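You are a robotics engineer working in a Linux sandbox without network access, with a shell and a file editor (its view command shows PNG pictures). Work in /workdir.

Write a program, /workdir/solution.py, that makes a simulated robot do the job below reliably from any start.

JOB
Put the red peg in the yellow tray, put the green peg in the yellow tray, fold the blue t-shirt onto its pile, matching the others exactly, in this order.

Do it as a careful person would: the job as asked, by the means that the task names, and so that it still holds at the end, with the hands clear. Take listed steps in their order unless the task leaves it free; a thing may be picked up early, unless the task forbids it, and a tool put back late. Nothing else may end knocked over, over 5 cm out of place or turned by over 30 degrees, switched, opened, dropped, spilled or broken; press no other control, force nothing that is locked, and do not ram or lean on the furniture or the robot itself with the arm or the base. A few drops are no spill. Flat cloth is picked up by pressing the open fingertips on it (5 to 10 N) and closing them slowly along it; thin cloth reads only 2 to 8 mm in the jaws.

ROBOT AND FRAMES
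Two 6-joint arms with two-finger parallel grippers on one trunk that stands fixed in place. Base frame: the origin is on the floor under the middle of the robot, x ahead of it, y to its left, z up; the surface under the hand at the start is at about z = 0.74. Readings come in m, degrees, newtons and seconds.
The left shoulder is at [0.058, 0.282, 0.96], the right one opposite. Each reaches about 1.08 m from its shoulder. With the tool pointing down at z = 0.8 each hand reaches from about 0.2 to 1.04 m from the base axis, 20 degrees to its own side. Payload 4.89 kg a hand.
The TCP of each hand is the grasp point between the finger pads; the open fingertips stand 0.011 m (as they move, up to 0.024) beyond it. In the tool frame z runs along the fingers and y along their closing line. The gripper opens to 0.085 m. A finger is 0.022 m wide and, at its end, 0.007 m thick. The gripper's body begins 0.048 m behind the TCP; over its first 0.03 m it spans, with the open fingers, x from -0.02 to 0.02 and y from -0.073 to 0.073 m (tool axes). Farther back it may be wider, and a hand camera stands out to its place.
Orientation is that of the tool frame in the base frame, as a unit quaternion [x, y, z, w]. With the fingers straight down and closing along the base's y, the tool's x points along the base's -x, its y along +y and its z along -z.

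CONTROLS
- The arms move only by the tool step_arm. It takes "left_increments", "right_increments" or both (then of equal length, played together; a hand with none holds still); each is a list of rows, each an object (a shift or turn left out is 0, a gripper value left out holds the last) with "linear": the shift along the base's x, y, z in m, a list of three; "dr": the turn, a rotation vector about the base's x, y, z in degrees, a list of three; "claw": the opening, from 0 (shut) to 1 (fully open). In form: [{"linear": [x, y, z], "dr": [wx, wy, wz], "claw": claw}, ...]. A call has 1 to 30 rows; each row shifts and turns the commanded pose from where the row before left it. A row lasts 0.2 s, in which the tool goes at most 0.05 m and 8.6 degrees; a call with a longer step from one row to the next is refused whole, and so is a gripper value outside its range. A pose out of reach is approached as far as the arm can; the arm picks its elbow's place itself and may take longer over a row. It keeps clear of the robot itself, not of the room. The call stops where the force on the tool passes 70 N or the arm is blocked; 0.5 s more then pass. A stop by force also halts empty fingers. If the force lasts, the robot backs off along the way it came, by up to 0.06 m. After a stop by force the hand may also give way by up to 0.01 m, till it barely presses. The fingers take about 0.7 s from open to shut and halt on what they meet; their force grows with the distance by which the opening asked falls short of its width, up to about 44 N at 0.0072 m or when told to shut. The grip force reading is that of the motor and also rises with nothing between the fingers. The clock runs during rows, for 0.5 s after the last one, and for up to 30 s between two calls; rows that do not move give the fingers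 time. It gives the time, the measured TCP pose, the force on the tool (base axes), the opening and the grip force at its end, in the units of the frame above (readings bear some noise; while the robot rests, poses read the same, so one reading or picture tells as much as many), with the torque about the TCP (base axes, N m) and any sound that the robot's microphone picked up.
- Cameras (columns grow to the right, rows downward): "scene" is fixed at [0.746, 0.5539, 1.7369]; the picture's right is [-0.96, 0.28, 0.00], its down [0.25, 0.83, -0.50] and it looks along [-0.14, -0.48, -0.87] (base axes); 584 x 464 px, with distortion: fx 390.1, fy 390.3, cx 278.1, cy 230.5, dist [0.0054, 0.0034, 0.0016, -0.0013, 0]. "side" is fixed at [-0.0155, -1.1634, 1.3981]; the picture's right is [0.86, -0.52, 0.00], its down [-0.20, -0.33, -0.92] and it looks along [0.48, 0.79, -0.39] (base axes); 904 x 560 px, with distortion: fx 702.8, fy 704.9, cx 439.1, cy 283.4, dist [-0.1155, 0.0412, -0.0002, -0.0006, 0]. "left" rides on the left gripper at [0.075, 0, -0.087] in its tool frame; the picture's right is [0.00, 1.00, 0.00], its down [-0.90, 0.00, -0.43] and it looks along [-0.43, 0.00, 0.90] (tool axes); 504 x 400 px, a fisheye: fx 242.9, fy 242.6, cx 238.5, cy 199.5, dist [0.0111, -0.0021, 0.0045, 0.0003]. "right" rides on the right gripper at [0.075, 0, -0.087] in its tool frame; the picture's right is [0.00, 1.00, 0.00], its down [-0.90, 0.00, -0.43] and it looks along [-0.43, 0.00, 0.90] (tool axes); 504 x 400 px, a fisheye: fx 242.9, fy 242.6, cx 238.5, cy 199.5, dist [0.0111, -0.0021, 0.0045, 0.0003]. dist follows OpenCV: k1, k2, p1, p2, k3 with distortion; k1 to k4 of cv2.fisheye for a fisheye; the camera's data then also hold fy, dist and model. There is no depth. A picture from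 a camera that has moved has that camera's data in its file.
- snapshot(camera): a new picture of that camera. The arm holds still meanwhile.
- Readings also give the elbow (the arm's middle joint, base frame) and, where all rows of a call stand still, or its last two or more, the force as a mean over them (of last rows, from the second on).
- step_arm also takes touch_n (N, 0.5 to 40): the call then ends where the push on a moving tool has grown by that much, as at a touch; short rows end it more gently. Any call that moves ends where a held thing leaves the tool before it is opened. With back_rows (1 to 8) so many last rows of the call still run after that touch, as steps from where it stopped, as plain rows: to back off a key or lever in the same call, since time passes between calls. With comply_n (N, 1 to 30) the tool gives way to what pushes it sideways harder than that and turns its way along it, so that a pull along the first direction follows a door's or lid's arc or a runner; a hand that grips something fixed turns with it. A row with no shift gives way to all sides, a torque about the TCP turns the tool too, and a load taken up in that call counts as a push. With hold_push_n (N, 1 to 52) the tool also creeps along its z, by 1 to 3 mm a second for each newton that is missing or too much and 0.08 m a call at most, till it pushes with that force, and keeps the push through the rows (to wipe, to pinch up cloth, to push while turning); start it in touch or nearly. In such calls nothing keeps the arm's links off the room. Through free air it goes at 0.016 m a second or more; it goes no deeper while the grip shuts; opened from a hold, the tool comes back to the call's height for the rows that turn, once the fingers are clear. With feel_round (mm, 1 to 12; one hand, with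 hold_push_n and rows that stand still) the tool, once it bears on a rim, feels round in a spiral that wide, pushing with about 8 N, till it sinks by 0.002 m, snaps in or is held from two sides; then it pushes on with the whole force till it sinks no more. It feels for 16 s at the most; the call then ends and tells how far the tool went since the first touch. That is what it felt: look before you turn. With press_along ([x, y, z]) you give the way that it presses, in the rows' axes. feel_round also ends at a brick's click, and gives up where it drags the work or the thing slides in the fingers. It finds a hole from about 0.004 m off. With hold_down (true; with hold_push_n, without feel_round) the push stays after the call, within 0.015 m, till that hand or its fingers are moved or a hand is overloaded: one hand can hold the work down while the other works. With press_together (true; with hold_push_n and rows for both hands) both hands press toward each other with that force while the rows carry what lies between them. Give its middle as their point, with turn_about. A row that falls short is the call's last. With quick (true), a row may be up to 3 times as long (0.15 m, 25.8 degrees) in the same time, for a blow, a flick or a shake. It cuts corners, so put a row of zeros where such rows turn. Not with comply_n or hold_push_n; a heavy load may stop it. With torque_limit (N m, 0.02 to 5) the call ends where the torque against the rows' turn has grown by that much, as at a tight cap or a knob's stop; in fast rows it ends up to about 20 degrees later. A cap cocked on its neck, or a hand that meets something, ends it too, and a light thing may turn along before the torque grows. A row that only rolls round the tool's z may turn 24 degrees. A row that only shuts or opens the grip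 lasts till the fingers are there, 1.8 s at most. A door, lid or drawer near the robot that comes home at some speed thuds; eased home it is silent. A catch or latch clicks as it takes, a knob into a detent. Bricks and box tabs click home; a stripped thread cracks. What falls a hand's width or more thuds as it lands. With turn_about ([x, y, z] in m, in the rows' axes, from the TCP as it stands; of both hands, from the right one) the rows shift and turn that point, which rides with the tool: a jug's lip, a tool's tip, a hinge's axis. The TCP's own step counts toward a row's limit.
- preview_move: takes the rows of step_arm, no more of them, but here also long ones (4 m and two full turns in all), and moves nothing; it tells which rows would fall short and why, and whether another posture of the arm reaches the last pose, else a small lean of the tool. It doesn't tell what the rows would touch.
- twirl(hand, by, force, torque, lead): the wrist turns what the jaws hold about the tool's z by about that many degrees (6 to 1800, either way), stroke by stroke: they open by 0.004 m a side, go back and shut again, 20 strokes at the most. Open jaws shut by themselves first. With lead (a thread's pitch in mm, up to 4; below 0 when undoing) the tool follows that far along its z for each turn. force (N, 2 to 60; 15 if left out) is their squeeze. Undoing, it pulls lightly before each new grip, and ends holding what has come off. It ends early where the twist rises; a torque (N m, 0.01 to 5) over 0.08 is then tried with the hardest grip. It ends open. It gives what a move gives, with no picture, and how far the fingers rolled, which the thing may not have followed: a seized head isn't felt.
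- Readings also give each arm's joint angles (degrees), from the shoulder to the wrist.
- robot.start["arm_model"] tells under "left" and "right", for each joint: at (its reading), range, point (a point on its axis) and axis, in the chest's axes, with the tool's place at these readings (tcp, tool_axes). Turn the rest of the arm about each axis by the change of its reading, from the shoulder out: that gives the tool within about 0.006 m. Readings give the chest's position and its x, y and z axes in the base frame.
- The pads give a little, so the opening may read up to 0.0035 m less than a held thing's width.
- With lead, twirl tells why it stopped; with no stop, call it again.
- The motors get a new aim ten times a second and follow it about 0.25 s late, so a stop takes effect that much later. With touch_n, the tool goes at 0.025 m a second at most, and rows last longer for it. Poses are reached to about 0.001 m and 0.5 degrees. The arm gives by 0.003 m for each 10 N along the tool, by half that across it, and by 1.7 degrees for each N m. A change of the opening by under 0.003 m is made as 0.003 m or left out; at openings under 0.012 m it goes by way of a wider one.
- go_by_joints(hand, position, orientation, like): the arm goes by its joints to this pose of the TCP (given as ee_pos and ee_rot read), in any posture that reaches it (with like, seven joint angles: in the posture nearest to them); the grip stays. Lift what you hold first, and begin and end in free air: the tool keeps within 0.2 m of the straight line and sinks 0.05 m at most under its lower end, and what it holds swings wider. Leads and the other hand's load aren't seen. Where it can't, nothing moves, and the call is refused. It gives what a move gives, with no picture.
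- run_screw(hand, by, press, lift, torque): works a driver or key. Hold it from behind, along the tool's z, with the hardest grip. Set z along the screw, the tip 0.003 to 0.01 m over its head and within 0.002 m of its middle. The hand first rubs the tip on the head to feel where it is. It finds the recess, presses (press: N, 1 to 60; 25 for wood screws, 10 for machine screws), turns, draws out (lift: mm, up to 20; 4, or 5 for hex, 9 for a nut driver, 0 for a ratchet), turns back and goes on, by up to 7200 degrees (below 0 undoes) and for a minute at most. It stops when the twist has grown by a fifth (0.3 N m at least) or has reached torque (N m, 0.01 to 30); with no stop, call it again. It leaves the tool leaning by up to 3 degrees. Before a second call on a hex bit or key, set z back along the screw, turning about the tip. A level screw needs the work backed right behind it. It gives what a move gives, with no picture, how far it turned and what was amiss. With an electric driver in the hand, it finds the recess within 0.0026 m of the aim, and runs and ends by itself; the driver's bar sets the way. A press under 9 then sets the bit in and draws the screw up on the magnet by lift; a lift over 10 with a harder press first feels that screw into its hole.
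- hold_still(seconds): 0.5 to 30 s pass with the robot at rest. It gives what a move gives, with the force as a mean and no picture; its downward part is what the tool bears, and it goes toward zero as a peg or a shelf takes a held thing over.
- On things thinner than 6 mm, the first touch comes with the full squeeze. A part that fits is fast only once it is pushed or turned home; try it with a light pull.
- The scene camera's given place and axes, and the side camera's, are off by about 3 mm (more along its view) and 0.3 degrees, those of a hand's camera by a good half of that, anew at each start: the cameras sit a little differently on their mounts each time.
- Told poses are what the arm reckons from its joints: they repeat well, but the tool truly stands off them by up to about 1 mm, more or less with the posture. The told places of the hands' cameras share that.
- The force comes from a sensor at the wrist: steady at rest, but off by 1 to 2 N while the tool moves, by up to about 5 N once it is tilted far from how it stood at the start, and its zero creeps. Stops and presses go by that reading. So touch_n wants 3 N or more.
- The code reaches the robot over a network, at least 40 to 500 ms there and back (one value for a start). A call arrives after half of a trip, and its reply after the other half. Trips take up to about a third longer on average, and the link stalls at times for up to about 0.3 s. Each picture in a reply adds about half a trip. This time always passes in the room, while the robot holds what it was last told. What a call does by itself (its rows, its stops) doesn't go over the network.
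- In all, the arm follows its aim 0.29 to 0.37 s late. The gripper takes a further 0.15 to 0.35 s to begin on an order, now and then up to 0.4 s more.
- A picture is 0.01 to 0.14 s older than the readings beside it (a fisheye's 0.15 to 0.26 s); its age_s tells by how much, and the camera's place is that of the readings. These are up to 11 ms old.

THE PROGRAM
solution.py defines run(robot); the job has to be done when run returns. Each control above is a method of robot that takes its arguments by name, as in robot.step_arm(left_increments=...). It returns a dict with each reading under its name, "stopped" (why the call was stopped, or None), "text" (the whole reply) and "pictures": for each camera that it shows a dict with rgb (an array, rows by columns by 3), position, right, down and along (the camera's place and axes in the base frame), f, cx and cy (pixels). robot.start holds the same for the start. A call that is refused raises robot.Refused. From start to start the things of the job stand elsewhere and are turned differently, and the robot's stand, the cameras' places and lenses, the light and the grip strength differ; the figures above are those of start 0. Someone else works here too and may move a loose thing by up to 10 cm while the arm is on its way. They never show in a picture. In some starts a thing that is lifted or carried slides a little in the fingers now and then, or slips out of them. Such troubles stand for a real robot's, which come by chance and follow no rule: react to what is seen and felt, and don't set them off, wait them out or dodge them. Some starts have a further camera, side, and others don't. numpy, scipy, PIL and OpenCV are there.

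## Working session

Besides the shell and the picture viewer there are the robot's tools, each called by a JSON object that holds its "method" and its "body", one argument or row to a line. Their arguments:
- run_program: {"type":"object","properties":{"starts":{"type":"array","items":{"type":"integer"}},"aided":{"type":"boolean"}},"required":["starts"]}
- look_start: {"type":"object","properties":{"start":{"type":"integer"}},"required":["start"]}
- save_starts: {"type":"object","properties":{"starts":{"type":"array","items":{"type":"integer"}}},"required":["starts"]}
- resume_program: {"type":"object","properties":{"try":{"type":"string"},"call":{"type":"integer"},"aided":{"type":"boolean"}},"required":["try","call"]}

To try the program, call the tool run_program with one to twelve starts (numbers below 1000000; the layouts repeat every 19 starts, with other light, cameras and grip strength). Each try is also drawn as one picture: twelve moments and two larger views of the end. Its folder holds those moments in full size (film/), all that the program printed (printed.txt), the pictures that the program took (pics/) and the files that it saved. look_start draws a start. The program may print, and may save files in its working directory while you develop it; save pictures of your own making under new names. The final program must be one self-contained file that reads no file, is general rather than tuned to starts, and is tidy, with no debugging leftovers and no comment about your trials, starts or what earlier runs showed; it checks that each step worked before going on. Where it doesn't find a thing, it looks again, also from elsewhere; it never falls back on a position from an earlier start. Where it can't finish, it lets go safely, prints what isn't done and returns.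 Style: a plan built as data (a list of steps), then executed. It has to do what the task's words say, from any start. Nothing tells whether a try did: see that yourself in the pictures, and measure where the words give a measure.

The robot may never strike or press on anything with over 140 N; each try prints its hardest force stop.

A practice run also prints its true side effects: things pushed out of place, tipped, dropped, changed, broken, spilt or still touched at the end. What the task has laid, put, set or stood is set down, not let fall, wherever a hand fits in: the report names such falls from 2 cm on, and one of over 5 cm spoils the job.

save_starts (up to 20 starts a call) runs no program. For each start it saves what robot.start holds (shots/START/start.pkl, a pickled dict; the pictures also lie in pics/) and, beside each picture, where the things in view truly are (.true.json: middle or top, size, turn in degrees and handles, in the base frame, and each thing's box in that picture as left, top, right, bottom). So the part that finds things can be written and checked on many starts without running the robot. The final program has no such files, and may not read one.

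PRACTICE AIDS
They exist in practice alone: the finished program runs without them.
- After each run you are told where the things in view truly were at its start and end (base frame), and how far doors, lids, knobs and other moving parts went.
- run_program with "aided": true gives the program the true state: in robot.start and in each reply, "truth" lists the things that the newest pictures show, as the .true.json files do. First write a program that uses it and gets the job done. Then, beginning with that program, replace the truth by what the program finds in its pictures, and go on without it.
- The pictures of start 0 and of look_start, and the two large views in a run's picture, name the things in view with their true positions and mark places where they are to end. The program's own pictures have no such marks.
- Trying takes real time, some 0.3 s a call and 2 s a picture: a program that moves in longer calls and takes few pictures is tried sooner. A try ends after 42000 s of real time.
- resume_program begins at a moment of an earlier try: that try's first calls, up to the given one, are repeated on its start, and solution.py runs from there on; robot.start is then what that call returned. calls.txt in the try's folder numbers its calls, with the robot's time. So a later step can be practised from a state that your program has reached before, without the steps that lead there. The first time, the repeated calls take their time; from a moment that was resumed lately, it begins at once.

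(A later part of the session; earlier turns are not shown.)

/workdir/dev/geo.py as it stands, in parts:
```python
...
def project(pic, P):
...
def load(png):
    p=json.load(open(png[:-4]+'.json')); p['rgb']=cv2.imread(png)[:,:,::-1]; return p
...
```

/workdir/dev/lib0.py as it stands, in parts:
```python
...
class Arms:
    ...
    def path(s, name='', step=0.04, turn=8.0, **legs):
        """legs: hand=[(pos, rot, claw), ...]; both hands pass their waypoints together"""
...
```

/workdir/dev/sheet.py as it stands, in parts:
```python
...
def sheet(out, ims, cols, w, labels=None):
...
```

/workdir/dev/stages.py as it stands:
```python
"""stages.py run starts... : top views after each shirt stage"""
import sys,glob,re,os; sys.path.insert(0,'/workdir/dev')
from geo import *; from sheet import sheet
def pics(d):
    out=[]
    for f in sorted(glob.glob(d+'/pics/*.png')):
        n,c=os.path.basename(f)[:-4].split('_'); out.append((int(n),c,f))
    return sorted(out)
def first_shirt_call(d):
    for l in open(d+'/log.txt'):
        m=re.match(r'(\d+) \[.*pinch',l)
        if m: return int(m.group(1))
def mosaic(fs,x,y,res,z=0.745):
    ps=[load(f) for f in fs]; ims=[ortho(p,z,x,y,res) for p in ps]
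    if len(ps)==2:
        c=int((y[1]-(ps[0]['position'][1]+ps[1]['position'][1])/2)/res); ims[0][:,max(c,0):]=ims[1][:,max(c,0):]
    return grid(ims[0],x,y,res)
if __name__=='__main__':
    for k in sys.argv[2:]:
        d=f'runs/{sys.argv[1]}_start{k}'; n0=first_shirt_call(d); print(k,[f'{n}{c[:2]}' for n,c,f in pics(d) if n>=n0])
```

```bash
cd /workdir && cat > dev/v2.py <<'EOF'
import sys; sys.path.insert(0,'dev')
from stages import *
import json
def tail(run,s,n):
    d=f'runs/{run}_start{s}'; return pics(d)[-n:]
if __name__=='__main__':
    for s in sys.argv[2:]:
        print(s,[f'{n}{c[:2]}' for n,c,f in pics(f'runs/{sys.argv[1]}_start{s}') if n>75])
EOF
python dev/v2.py 012 0 5 14
```

```text
0 ['82ri', '90le', '91ri', '93le', '94ri', '95si', '103ri', '104si', '110si', '115le', '116ri', '117si', '122si', '127le', '128ri', '129si', '134si', '137le', '138ri', '139si', '144si', '148le', '149ri', '150si', '154sc', '155si', '158sc', '159si', '161sc', '162si', '165ri', '166sc', '167si', '172ri', '173sc', '174si', '179ri', '180sc', '181si']
5 ['76ri', '77si', '83si', '88le', '89ri', '90si', '96si', '101le', '102ri', '103si', '108si', '112le', '113ri', '114si', '119si', '123le', '124ri', '125si', '130sc', '131si', '134sc', '135si', '137sc', '138si', '141ri', '142sc', '143si', '148ri', '149sc', '150si', '155ri', '156sc', '157si']
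14 ['76le', '77ri', '80le', '81ri', '83ri', '91ri', '96le', '97ri', '99le', '100ri', '102ri', '110ri', '117le', '118ri', '120le', '121ri', '124le', '125ri', '126si', '134ri', '135si', '140si', '145le', '146ri', '147si', '152si', '157le', '158ri', '159si', '164si', '167le', '168ri', '169si', '174si', '178le', '179ri', '180si', '185sc', '186si', '189sc', '190si', '192sc', '193si', '196ri', '197sc', '198si', '203ri', '204sc', '205si']
```

```bash
cd /workdir && cat > dev/v1.py <<'EOF'
import sys; sys.path.insert(0,'dev')
from stages import *
def P(s,n): return glob.glob(f'runs/012_start{s}/pics/{n:03d}_*.png')[0]
def crop(f,c,r):
    p=load(f); u,v=project(p,np.array([c])); im=cv2.imread(f); im=cv2.copyMakeBorder(im,r,r,r,r,0); u,v=int(u[0]),int(v[0]); return im[v:v+2*r,u:u+2*r]
ims=[]
ims.append(mosaic([P(0,149)],(0.35,0.85),(-0.35,0.15),0.001))
ims.append(crop(P(0,155),(.58,-.14,.98),150))
ims.append(crop(P(0,159),(.7,-.44,.98),170))
ims.append(mosaic([P(0,165)],(0.26,0.76),(-0.7,-0.2),0.001,0.79))
ims.append(mosaic([P(5,124)],(0.35,0.85),(-0.35,0.15),0.001))
ims.append(crop(P(5,131),(.58,-.14,.98),150))
ims.append(crop(P(5,135),(.7,-.5,.98),170))
ims.append(mosaic([P(5,141)],(0.26,0.76),(-0.75,-0.25),0.001,0.79))
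sheet('/tmp/a.png',ims,4,480)
EOF
rm -f /tmp/a.png; python dev/v1.py
```

```text
(no output)
```

View /tmp/a.png

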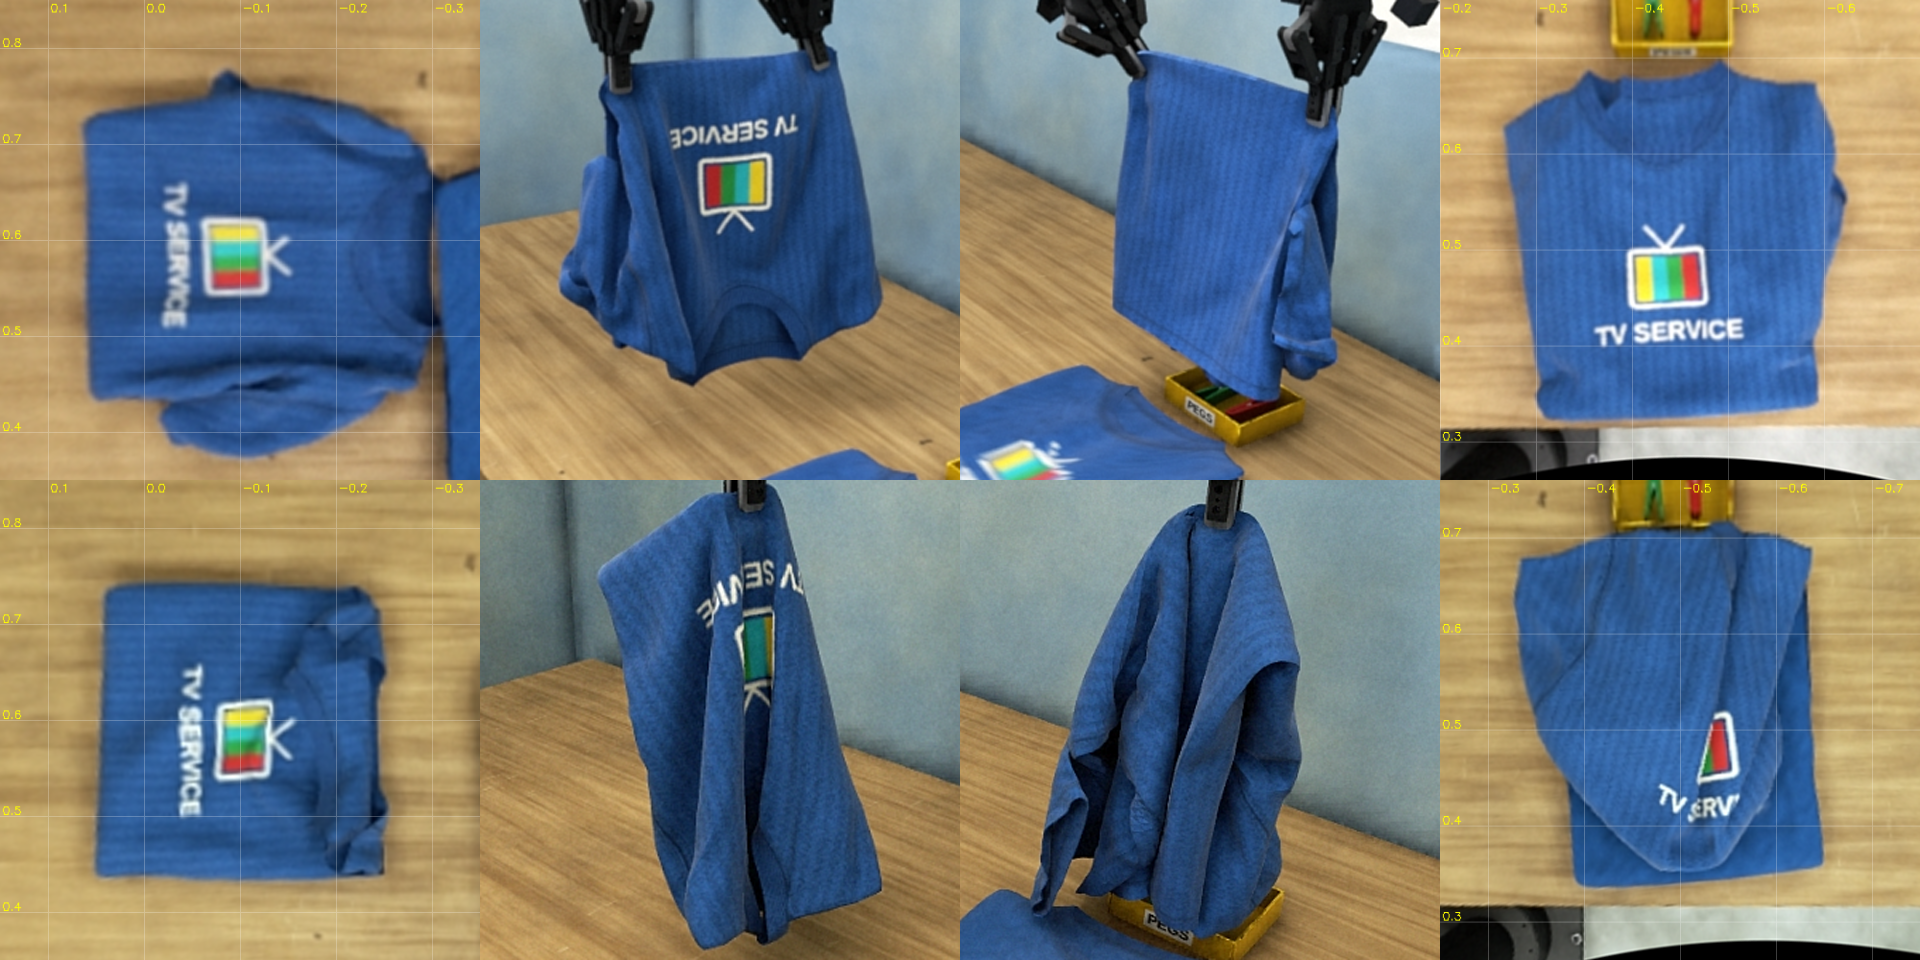

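```bash
cd /workdir && sed -n '/^def fold_in_half/,/^def look_at_pile/p' dev/p4_shirt_010.txt | grep -v "# dev" | cut -c1-170 | head -40; sed -n '/STAGE spread_shirt/,/STAGE fold_in_half/p' runs/012_start14/log.txt | grep -vE "snap|^     T|overview" | cut -c1-230; cat > dev/v1.py <<'EOF'
import sys; sys.path.insert(0,'dev')
from stages import *
def P(s,n): return glob.glob(f'runs/012_start{s}/pics/{n:03d}_*.png')[0]
ims=[mosaic([P(14,a),P(14,a+1)],(0.3,1.1),(-0.35,0.55),0.002) for a in (145,157,167)]
ims.append(cv2.imread(P(14,164))[100:500,300:750])
for s in (0,1,4,13):
    d=f'runs/012_start{s}'; Q=pics(d); L=[f for n,c,f in Q if c=='left']; n=int(os.path.basename(L[-1])[:3])
    ims.append(mosaic([L[-2],P(s,int(os.path.basename(L[-2])[:3])+1)],(0.3,1.1),(-0.35,0.55),0.002))
sheet('/tmp/a.png',ims,4,450)
EOF
rm -f /tmp/a.png; python dev/v1.py; ls runs/010_start0 runs/010_start3
```

```text
def fold_in_half(job):
    """Take both shoulders and lay them on the hem."""
    shirt = look_at_shirt(job)
    neck, fit = shirt.collar(TO_FOLD, TO_FOLD, ALONG)
    near, far = shirt.side(neck, -0.6, -0.08, 1), shirt.side(neck, -0.6, -0.08, -1)
    strip = Frame((near.origin + far.origin) / 2, (near.heading + far.heading) / 2)
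    fold = Frame(strip.point(-HEM / 2), strip.heading - 90)
    grips, ends = {}, {}
    for hand, left in zip(HANDS, (-GRIP_APART, GRIP_APART)):
        hem, shoulder = shirt.ends(strip, left)
        grips[hand] = Grip(strip.point(shoulder - 0.024, left), fold.heading, floor=TABLE + 0.001)
        ends[hand] = fold.local(strip.point(hem + 0.032, left))
    pinch(job, **grips)
    fold_over(job, fold, grips, ends, 0.85, TABLE + 0.026, 20)


def lay_on_pile(job):
    """Pinch all layers at both shoulders, lift the folded shirt and draw it onto the pile from the front."""
    arms, pile = job.arms, job.pile
    shirt = look_at_shirt(job)
    neck, fit = shirt.collar(TO_FOLD, TO_FOLD, ALONG if V["flip"] else [heading + 180 for heading in ALONG])
    sides = [shirt.side(neck, -0.29, -0.05, sign) for sign in (1, -1)]
    bundle = Frame((sides[0].origin + sides[1].origin) / 2, (sides[0].heading + sides[1].heading) / 2)
    grips = {}
    for hand, sign in zip(HANDS, (1, -1)):
        shoulder = shirt.ends(bundle, sign * GRIP_APART)[1]
        edge = sign * bundle.local(sides[sign < 0].point(-0.03))[1]
        outward = bundle.heading + sign * V["angle"]
        yaw = wrap(outward + 90 - V["yaw0"][hand], 180) + V["yaw0"][hand]
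        point = bundle.point(shoulder - V["in_u"], sign * (edge - V["in_s"]))
        grips[hand] = Grip(point, yaw, V["opening"], TABLE + V["floor"], -V["rake"] * np.sign(way(yaw + 90) @ way(outward)))
    pinch(job, **grips)
    turn = 90 + pile.heading - wrap(bundle.heading - 90, 180)
    yaws = {hand: (grip.yaw, grip.yaw + turn) for hand, grip in grips.items()}
    gather = V["opening"] / 2 * way(V["angle"])
    half = length(grips["left"].point - grips["right"].point) / 2 - gather[1]
    end = 0.178 - 0.025 - V["in_u"] - gather[0]
    shift = np.zeros(2)
    goal = at(pile.point(end, half), PILE_TOP + 0.03)
    while not reaches("left", *hold("left", goal + at(shift, 0), yaws["left"][1], spare=0.006)[:2], 0.005):
STAGE spread_shirt
   heap [ 0.82  -0.197] 0.2 0.54
   pinch {'left': ([0.751, 0.018], 0, 0), 'right': ([0.785, -0.34], 0, 0)}
105 [pinch<spread_shirt] t=147.9 rows=13 wall=10 stop=None | l [0.753, 0.016, 0.801] Fz 0.4 w 0.0405 ff 0.0 | r [0.785, -0.341, 0.802] Fz 0.3 w 0.0395 ff 0.0
106 [pinch<spread_shirt] t=154.4 rows=4 wall=194 stop=None | l [0.754, 0.015, 0.766] Fz 8.9 w 0.0032 ff 20.7 | r [0.785, -0.34, 0.767] Fz 9.0 w 0.006 ff 6.1
107 [carry<spread_shirt] t=161.1 rows=29 wall=206 stop=None | l [0.962, 0.165, 0.99] Fz -0.7 w 0.0032 ff 21.0 | r [0.997, -0.142, 1.019] Fz 0.3 w 0.004 ff 2.6
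108 [release<spread_shirt] t=163.9 rows=3 wall=66 stop=None | l [0.961, 0.165, 0.99] Fz -1.1 w 0.0032 ff 20.5 | r [0.961, -0.151, 1.085] Fz 0.6 w 0.04 ff 0.1
109 [spread_shirt] t=165.9 rows=7 wall=44 stop=None | l [0.961, 0.165, 0.99] Fz -1.0 w 0.0032 ff 20.7 | r [0.644, -0.027, 1.08] Fz 0.3 w 0.0853 ff 0.0
   pinch {'right': ([0.52, 0.14], 6, 0)}
112 [pinch<spread_shirt] t=169.3 rows=8 wall=67 stop=None | l [0.961, 0.165, 0.99] Fz -1.0 w 0.0032 ff 20.1 | r [0.52, 0.139, 0.803] Fz 0.6 w 0.04 ff 0.0
113 [pinch<spread_shirt] t=171.6 rows=4 wall=62 stop=None | l [0.961, 0.165, 0.99] Fz -1.2 w 0.0032 ff 20.6 | r [0.52, 0.139, 0.767] Fz 9.8 w 0.0035 ff 21.2
114 [carry<hang_and_lay<spread_shirt] t=177.6 rows=21 wall=138 stop=None | l [1.002, 0.334, 1.322] Fz -3.0 w 0.0032 ff 20.6 | r [0.999, -0.21, 1.321] Fz 0.2 w 0.0032 ff 20.7
116 [carry<hang_and_lay<spread_shirt] t=182.7 rows=22 wall=118 stop=None | l [0.45, 0.332, 0.771] Fz 1.1 w 0.0032 ff 20.9 | r [0.45, -0.205, 0.771] Fz 2.8 w 0.0032 ff 20.7
117 [release<hang_and_lay<spread_shirt] t=184.6 rows=3 wall=57 stop=None | l [0.451, 0.332, 0.84] Fz 0.0 w 0.0352 ff 0.0 | r [0.449, -0.205, 0.841] Fz 0.3 w 0.0352 ff 0.0
STAGE fold_first_side
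   flat [0.652 0.396] 91.2 0.88 side 82.9 [-0.676 -0.177] 0.289
   pinch {'left': ([0.804, 0.361], 86, 0), 'right': ([0.763, -0.244], 86, 0)}
122 [pinch<fold_first_side] t=191.1 rows=12 wall=8 stop=None | l [0.805, 0.359, 0.803] Fz 0.6 w 0.0395 ff 0.0 | r [0.763, -0.244, 0.803] Fz 0.4 w 0.04 ff 0.1
123 [pinch<fold_first_side] t=197.6 rows=4 wall=202 stop=None | l [0.805, 0.359, 0.766] Fz 8.1 w 0.006 ff 5.0 | r [0.763, -0.244, 0.767] Fz 8.7 w 0.0045 ff 5.8
124 [carry<hang_and_lay<fold_first_side] t=201.3 rows=15 wall=102 stop=None | l [1.004, 0.37, 1.278] Fz -2.9 w 0.0032 ff 20.4 | r [1.001, -0.23, 1.278] Fz 0.5 w 0.0027 ff 3.2
126 [carry<hang_and_lay<fold_first_side] t=206.2 rows=20 wall=133 stop=None | l [0.476, 0.37, 0.775] Fz 0.7 w 0.0032 ff 20.5 | r [0.475, -0.226, 0.775] Fz 1.2 w 0.0032 ff 2.9
127 [release<hang_and_lay<fold_first_side] t=208.1 rows=3 wall=36 stop=None | l [0.47, 0.37, 0.844] Fz -0.7 w 0.0352 ff 0.0 | r [0.469, -0.226, 0.844] Fz 0.2 w 0.0352 ff 0.1
STAGE fold_second_side
   one side [0.603 0.413] 91.2 0.93 fold 88.7 [ 0.005 -0.113] sleeve [-0.243 -0.161] corner [-0.549 -0.145] 0.264
   pinch {'left': ([0.925, 0.158], 89, 0), 'right': ([0.902, -0.147], 89, 0)}
132 [pinch<fold_second_side] t=215.7 rows=14 wall=10 stop=None | l [0.925, 0.156, 0.802] Fz -0.1 w 0.04 ff 0.0 | r [0.9, -0.146, 0.803] Fz 0.7 w 0.04 ff 0.1
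133 [pinch<fold_second_side] t=222.3 rows=4 wall=230 stop=None | l [0.925, 0.155, 0.766] Fz 6.7 w 0.0 ff 15.5 | r [0.9, -0.147, 0.767] Fz 9.0 w 0.0047 ff 4.3
134 [carry<fold_over<fold_second_side] t=225.6 rows=13 wall=133 stop=None | l [0.626, 0.163, 0.781] Fz -0.2 w 0.0 ff 15.7 | r [0.631, -0.141, 0.782] Fz 0.7 w 0.004 ff 2.7
136 [release<fold_over<fold_second_side] t=227.6 rows=3 wall=65 stop=None | l [0.616, 0.162, 0.85] Fz -1.2 w 0.0348 ff 0.1 | r [0.622, -0.14, 0.85] Fz 0.3 w 0.0348 ff 0.1
STAGE fold_in_half
runs/010_start0:
calls.txt
film.png
log.txt
printed.txt
solution.py

runs/010_start3:
calls.txt
film.png
log.txt
printed.txt
solution.py
```

View /tmp/a.png

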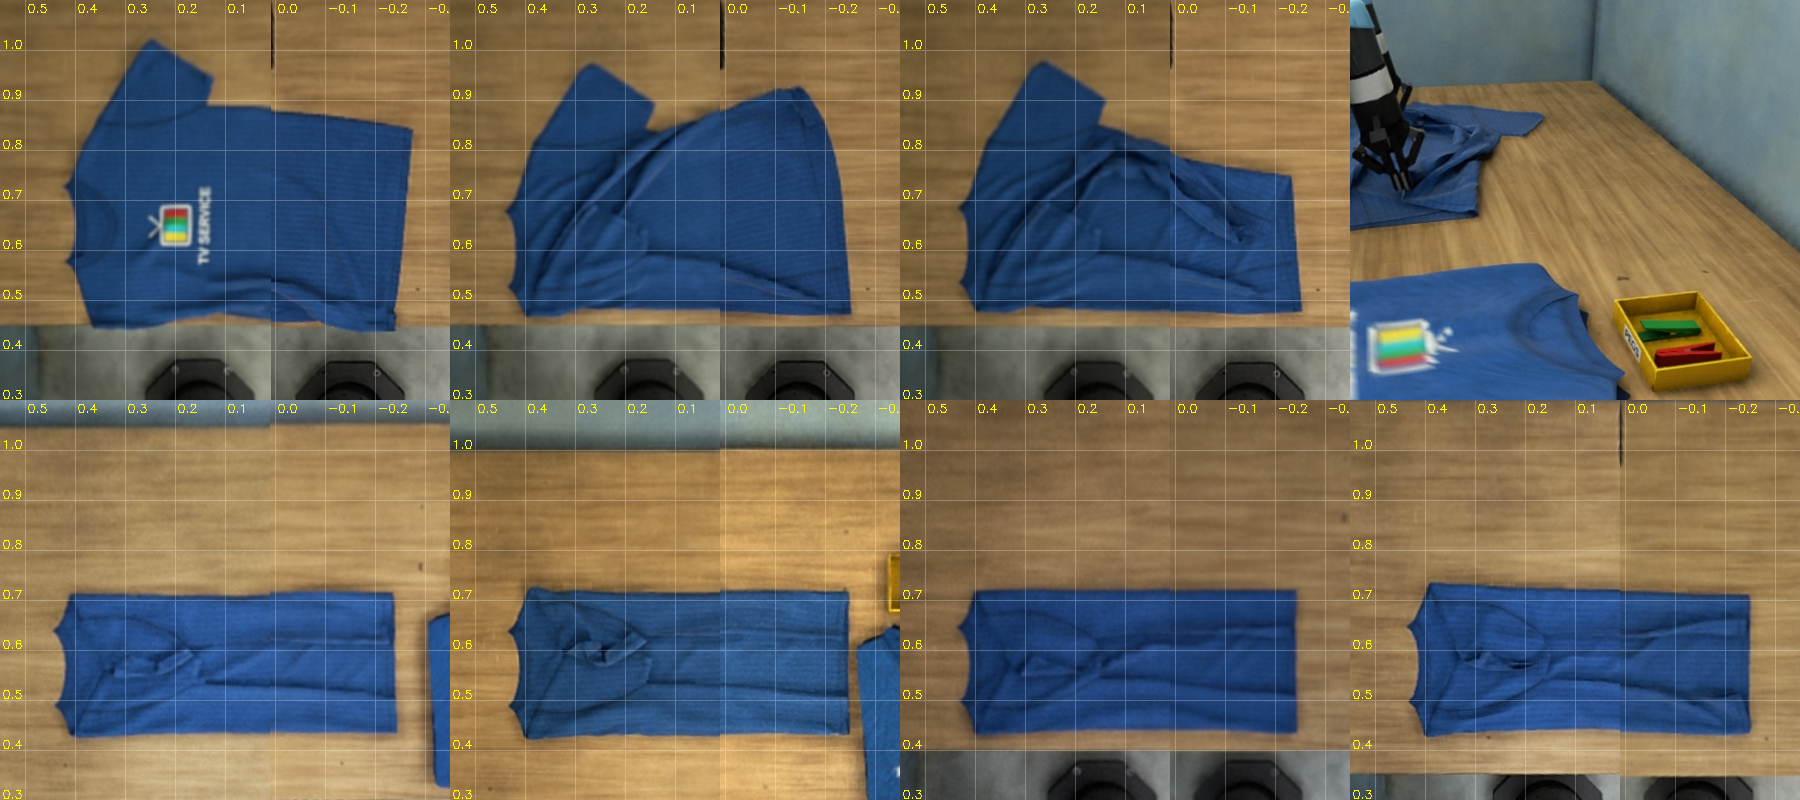

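```bash
cd /workdir; ls; ls dev; ls runs | tail -20
```

```text
dev
pics
runs
shots
solution.py
start0
tmp
build.sh
dry.py
e1.py
e2.py
e3.py
e3_full.py
e4.py
e5.py
e6.py
e7.py
e_pegs.py
geo.py
kin.py
lib0.py
montage0.py
p0_dev.py
p1_base.py
p2_see.py
p2b_shape.py
p3_pegs.py
p4_shirt.py
p4_shirt_010.txt
p4_shirt_011.txt
sheet.py
stages.py
t1.py
v1.py
v2.py
009_start6
009_start7
010_start0
010_start1
010_start12
010_start3
010_start4
010_start7
011_start0
011_start1
011_start13
011_start14
011_start4
011_start5
012_start0
012_start1
012_start13
012_start14
012_start4
012_start5
```

```bash
cd /workdir; cat dev/p1_base.py; cat dev/p0_dev.py; cat dev/build.sh
```

```text
"""Put two pegs in a tray, then fold a t-shirt onto its pile.

Lengths are in metres and angles in degrees, all in the base frame. A heading
is an angle about the vertical, counted from the x axis.
"""
from collections import namedtuple

import cv2
import numpy as np
from scipy.ndimage import map_coordinates
from scipy.optimize import minimize
from scipy.spatial.transform import Rotation
from scipy.stats import theilslopes

HANDS = ("left", "right")
TABLE = 0.74
TIPS = 0.024  # how far the nearly shut fingertips stand beyond the TCP
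OPENING = 0.085
MOST_LEAN = 76.0
ROW_SHIFT, ROW_TURN, CALL_ROWS = 0.049, 8.5, 30


class Unfinished(Exception):
    """A step could not be completed."""


# ---------------------------------------------------------------- geometry

def way(heading):
    return np.array([np.cos(np.radians(heading)), np.sin(np.radians(heading))])


def heading_of(vector):
    return float(np.degrees(np.arctan2(vector[1], vector[0])))


def wrap(angle, period=360.0):
    return (angle + period / 2) % period - period / 2


def at(point, z):
    return np.array([point[0], point[1], z])


def length(vector):
    return float(np.linalg.norm(vector))


class Frame:
    """Level axes at a point: the first along a heading, the second to its left."""

    def __init__(self, origin, heading):
        self.origin, self.heading = np.array(origin[:2], float), heading
        self.axes = np.array([way(heading), way(heading + 90)])

    def point(self, along, left=0.0):
        return self.origin + np.array([along, left]) @ self.axes

    def local(self, points):
        return (np.asarray(points) - self.origin) @ self.axes.T


def tool(yaw=0.0, lean=0.0, toward=0.0):
    """Fingers down and closing across the heading yaw, their tips leaned toward a heading."""
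    tilt = Rotation.from_rotvec(np.radians(lean) * np.append(way(toward - 90), 0))
    return tilt * Rotation.from_euler("z", yaw, degrees=True) * Rotation.from_quat([0, 1, 0, 0])


def arm_base(hand):
    return np.array([0.06, 0.42 if hand == "left" else -0.42, 0.96])


def reaches(hand, pos, rot, spare=0.022):
    """Whether upper arm and forearm span the way to this tool pose with this much to spare."""
    fingers = rot.apply([0, 0, 1])
    wrist = pos - 0.242 * fingers - arm_base(hand)
    swing = np.degrees(np.arcsin(min(0.134 / length(wrist[:2]), 1)))
    plane = heading_of(wrist) + (swing if hand == "left" else -swing)
    link = np.cross(fingers, np.append(way(plane + 90), 0))
    forearm_end = wrist - 0.1 * link / length(link)
    return np.hypot(forearm_end[:2] @ way(plane), forearm_end[2]) <= 0.817 - spare


def leaned(hand, pos, yaw, lean=0.0, toward=0.0, spare=0.022):
    """The given tool orientation, leaned outward as far as the arm needs to reach pos, or None."""
    outward = heading_of(pos - arm_base(hand))
    for share in np.linspace(0, 1, 39):
        total = (1 - share) * lean * way(toward) + share * MOST_LEAN * way(outward)
        rot = tool(yaw, length(total), heading_of(total))
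        if reaches(hand, pos, rot, spare):
            return rot
    return None


# ---------------------------------------------------------------- motion

Aim = namedtuple("Aim", "pos rot claw", defaults=(None, None, None))


def claw(width):
    return min(width / OPENING, 1.0)


class Arms:
    """Moves the hands through aims and keeps track of their commanded poses."""

    def __init__(self, robot):
        self.robot = robot
        self.reading = robot.start
        self.pos, self.rot = {}, {}
        self.take_readings()

    def take_readings(self):
        for hand in HANDS:
            self.pos[hand] = np.array(self.reading[hand + "_ee_pos"])
            self.rot[hand] = Rotation.from_quat(self.reading[hand + "_ee_rot"])

    def width(self, hand):
        return self.reading[hand + "_grip_width"]

    def move(self, paths, step=ROW_SHIFT, **options):
        """Take the hands through their lists of aims, in step. True if they arrived."""
        rows = {hand: [] for hand in paths}
        pos, rot = dict(self.pos), dict(self.rot)
        for aims in zip(*paths.values()):
            legs = {}
            for hand, aim in zip(paths, aims):
                shift = np.zeros(3) if aim.pos is None else aim.pos - pos[hand]
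                turn = Rotation.identity() if aim.rot is None else aim.rot * rot[hand].inv()
                pos[hand], rot[hand] = pos[hand] + shift, turn * rot[hand]
                legs[hand] = shift, turn.as_rotvec(degrees=True), aim.claw
            count = max(1, *(int(np.ceil(max(length(shift) / step, length(turn) / ROW_TURN)))
                             for shift, turn, _ in legs.values()))
            for hand, (shift, turn, opening) in legs.items():
                row = {"linear": (shift / count).tolist(), "dr": (turn / count).tolist()}
                rows[hand] += [row if opening is None else {**row, "claw": opening}] * count
        for first in range(0, len(next(iter(rows.values()))), CALL_ROWS):
            wall = time.time()  # dev
            self.reading = self.robot.step_arm(
                **{hand + "_increments": rows[hand][first:first + CALL_ROWS] for hand in paths}, **options)
            log_call(self.reading, wall, len(rows[hand]))  # dev
            if self.reading["stopped"]:
                break
        missed = max(length(pos[hand] - self.reading[hand + "_ee_pos"]) for hand in paths)
        if self.reading["stopped"] or missed > 0.012:
            log("   SHORT", round(missed, 3), self.reading["text"][-200:] if not self.reading["stopped"] else "")  # dev
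            self.take_readings()
            return False
        self.pos, self.rot = pos, rot
        return True

    def go(self, hand, *aims, **options):
        return self.move({hand: aims}, **options)

    def picture(self, camera):
        reply = self.robot.snapshot(camera=camera)
        log_snap(reply, camera)  # dev
        return reply["pictures"][camera]


import time, sys
DEV = {'truth': [], 'n': 0}
def log(*a):
    with open('log.txt', 'a') as f: print(*a, file=f)
def log_truth(r):
    if r.get('truth'): DEV['truth'] = r['truth']
    for th in r.get('truth') or []:
        if th.get('name') == 'blue t-shirt' and DEV.get('T') != th:
            DEV['T'] = th; log('     T', th['own_corners'], th['neck'], th['lies_open'], th['top_z'], th['corners'], {k: v for k, v in th.items() if k not in ('name', 'centre', 'corners', 'top_z', 'own_corners', 'lies_open', 'neck', 'box')} or '')
def log_call(l, wall, n):
    DEV['n'] += 1; f = sys._getframe(2); names = []
    while f and f.f_code.co_name != 'run' and len(names) < 3:
        if f.f_code.co_name not in ('go', 'move'): names.append(f.f_code.co_name)
        f = f.f_back
    DEV['last'] = '<'.join(names)
    log(f"{DEV['n']} [{DEV['last']}] t={l['t']:.1f} rows={n} wall={time.time()-wall:.0f} stop={l['stopped']}", *[f"| {h[0]} {np.round(l[h + '_ee_pos'], 3).tolist()} Fz {l[h + '_ft_force'][2]} w {l[h + '_grip_width']} ff {l[h + '_finger_force']}" for h in ('left', 'right')])
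    log_truth(l)
def log_snap(r, c):
    DEV['n'] += 1; log(DEV['n'], 'snap', c); log_truth(r)
def peek(job, *cams):
    for c in cams or ('scene', 'side'):
        if c in job.arms.robot.start['pictures']: job.arms.picture(c)
def note(f):
    try: log(*f())
    except Exception as e: log('   note failed', repr(e))
cd /workdir/dev; cat p0_dev.py p1_base.py p2_see.py p2b_shape.py p3_pegs.py p4_shirt.py "$@" > ../solution.py
```

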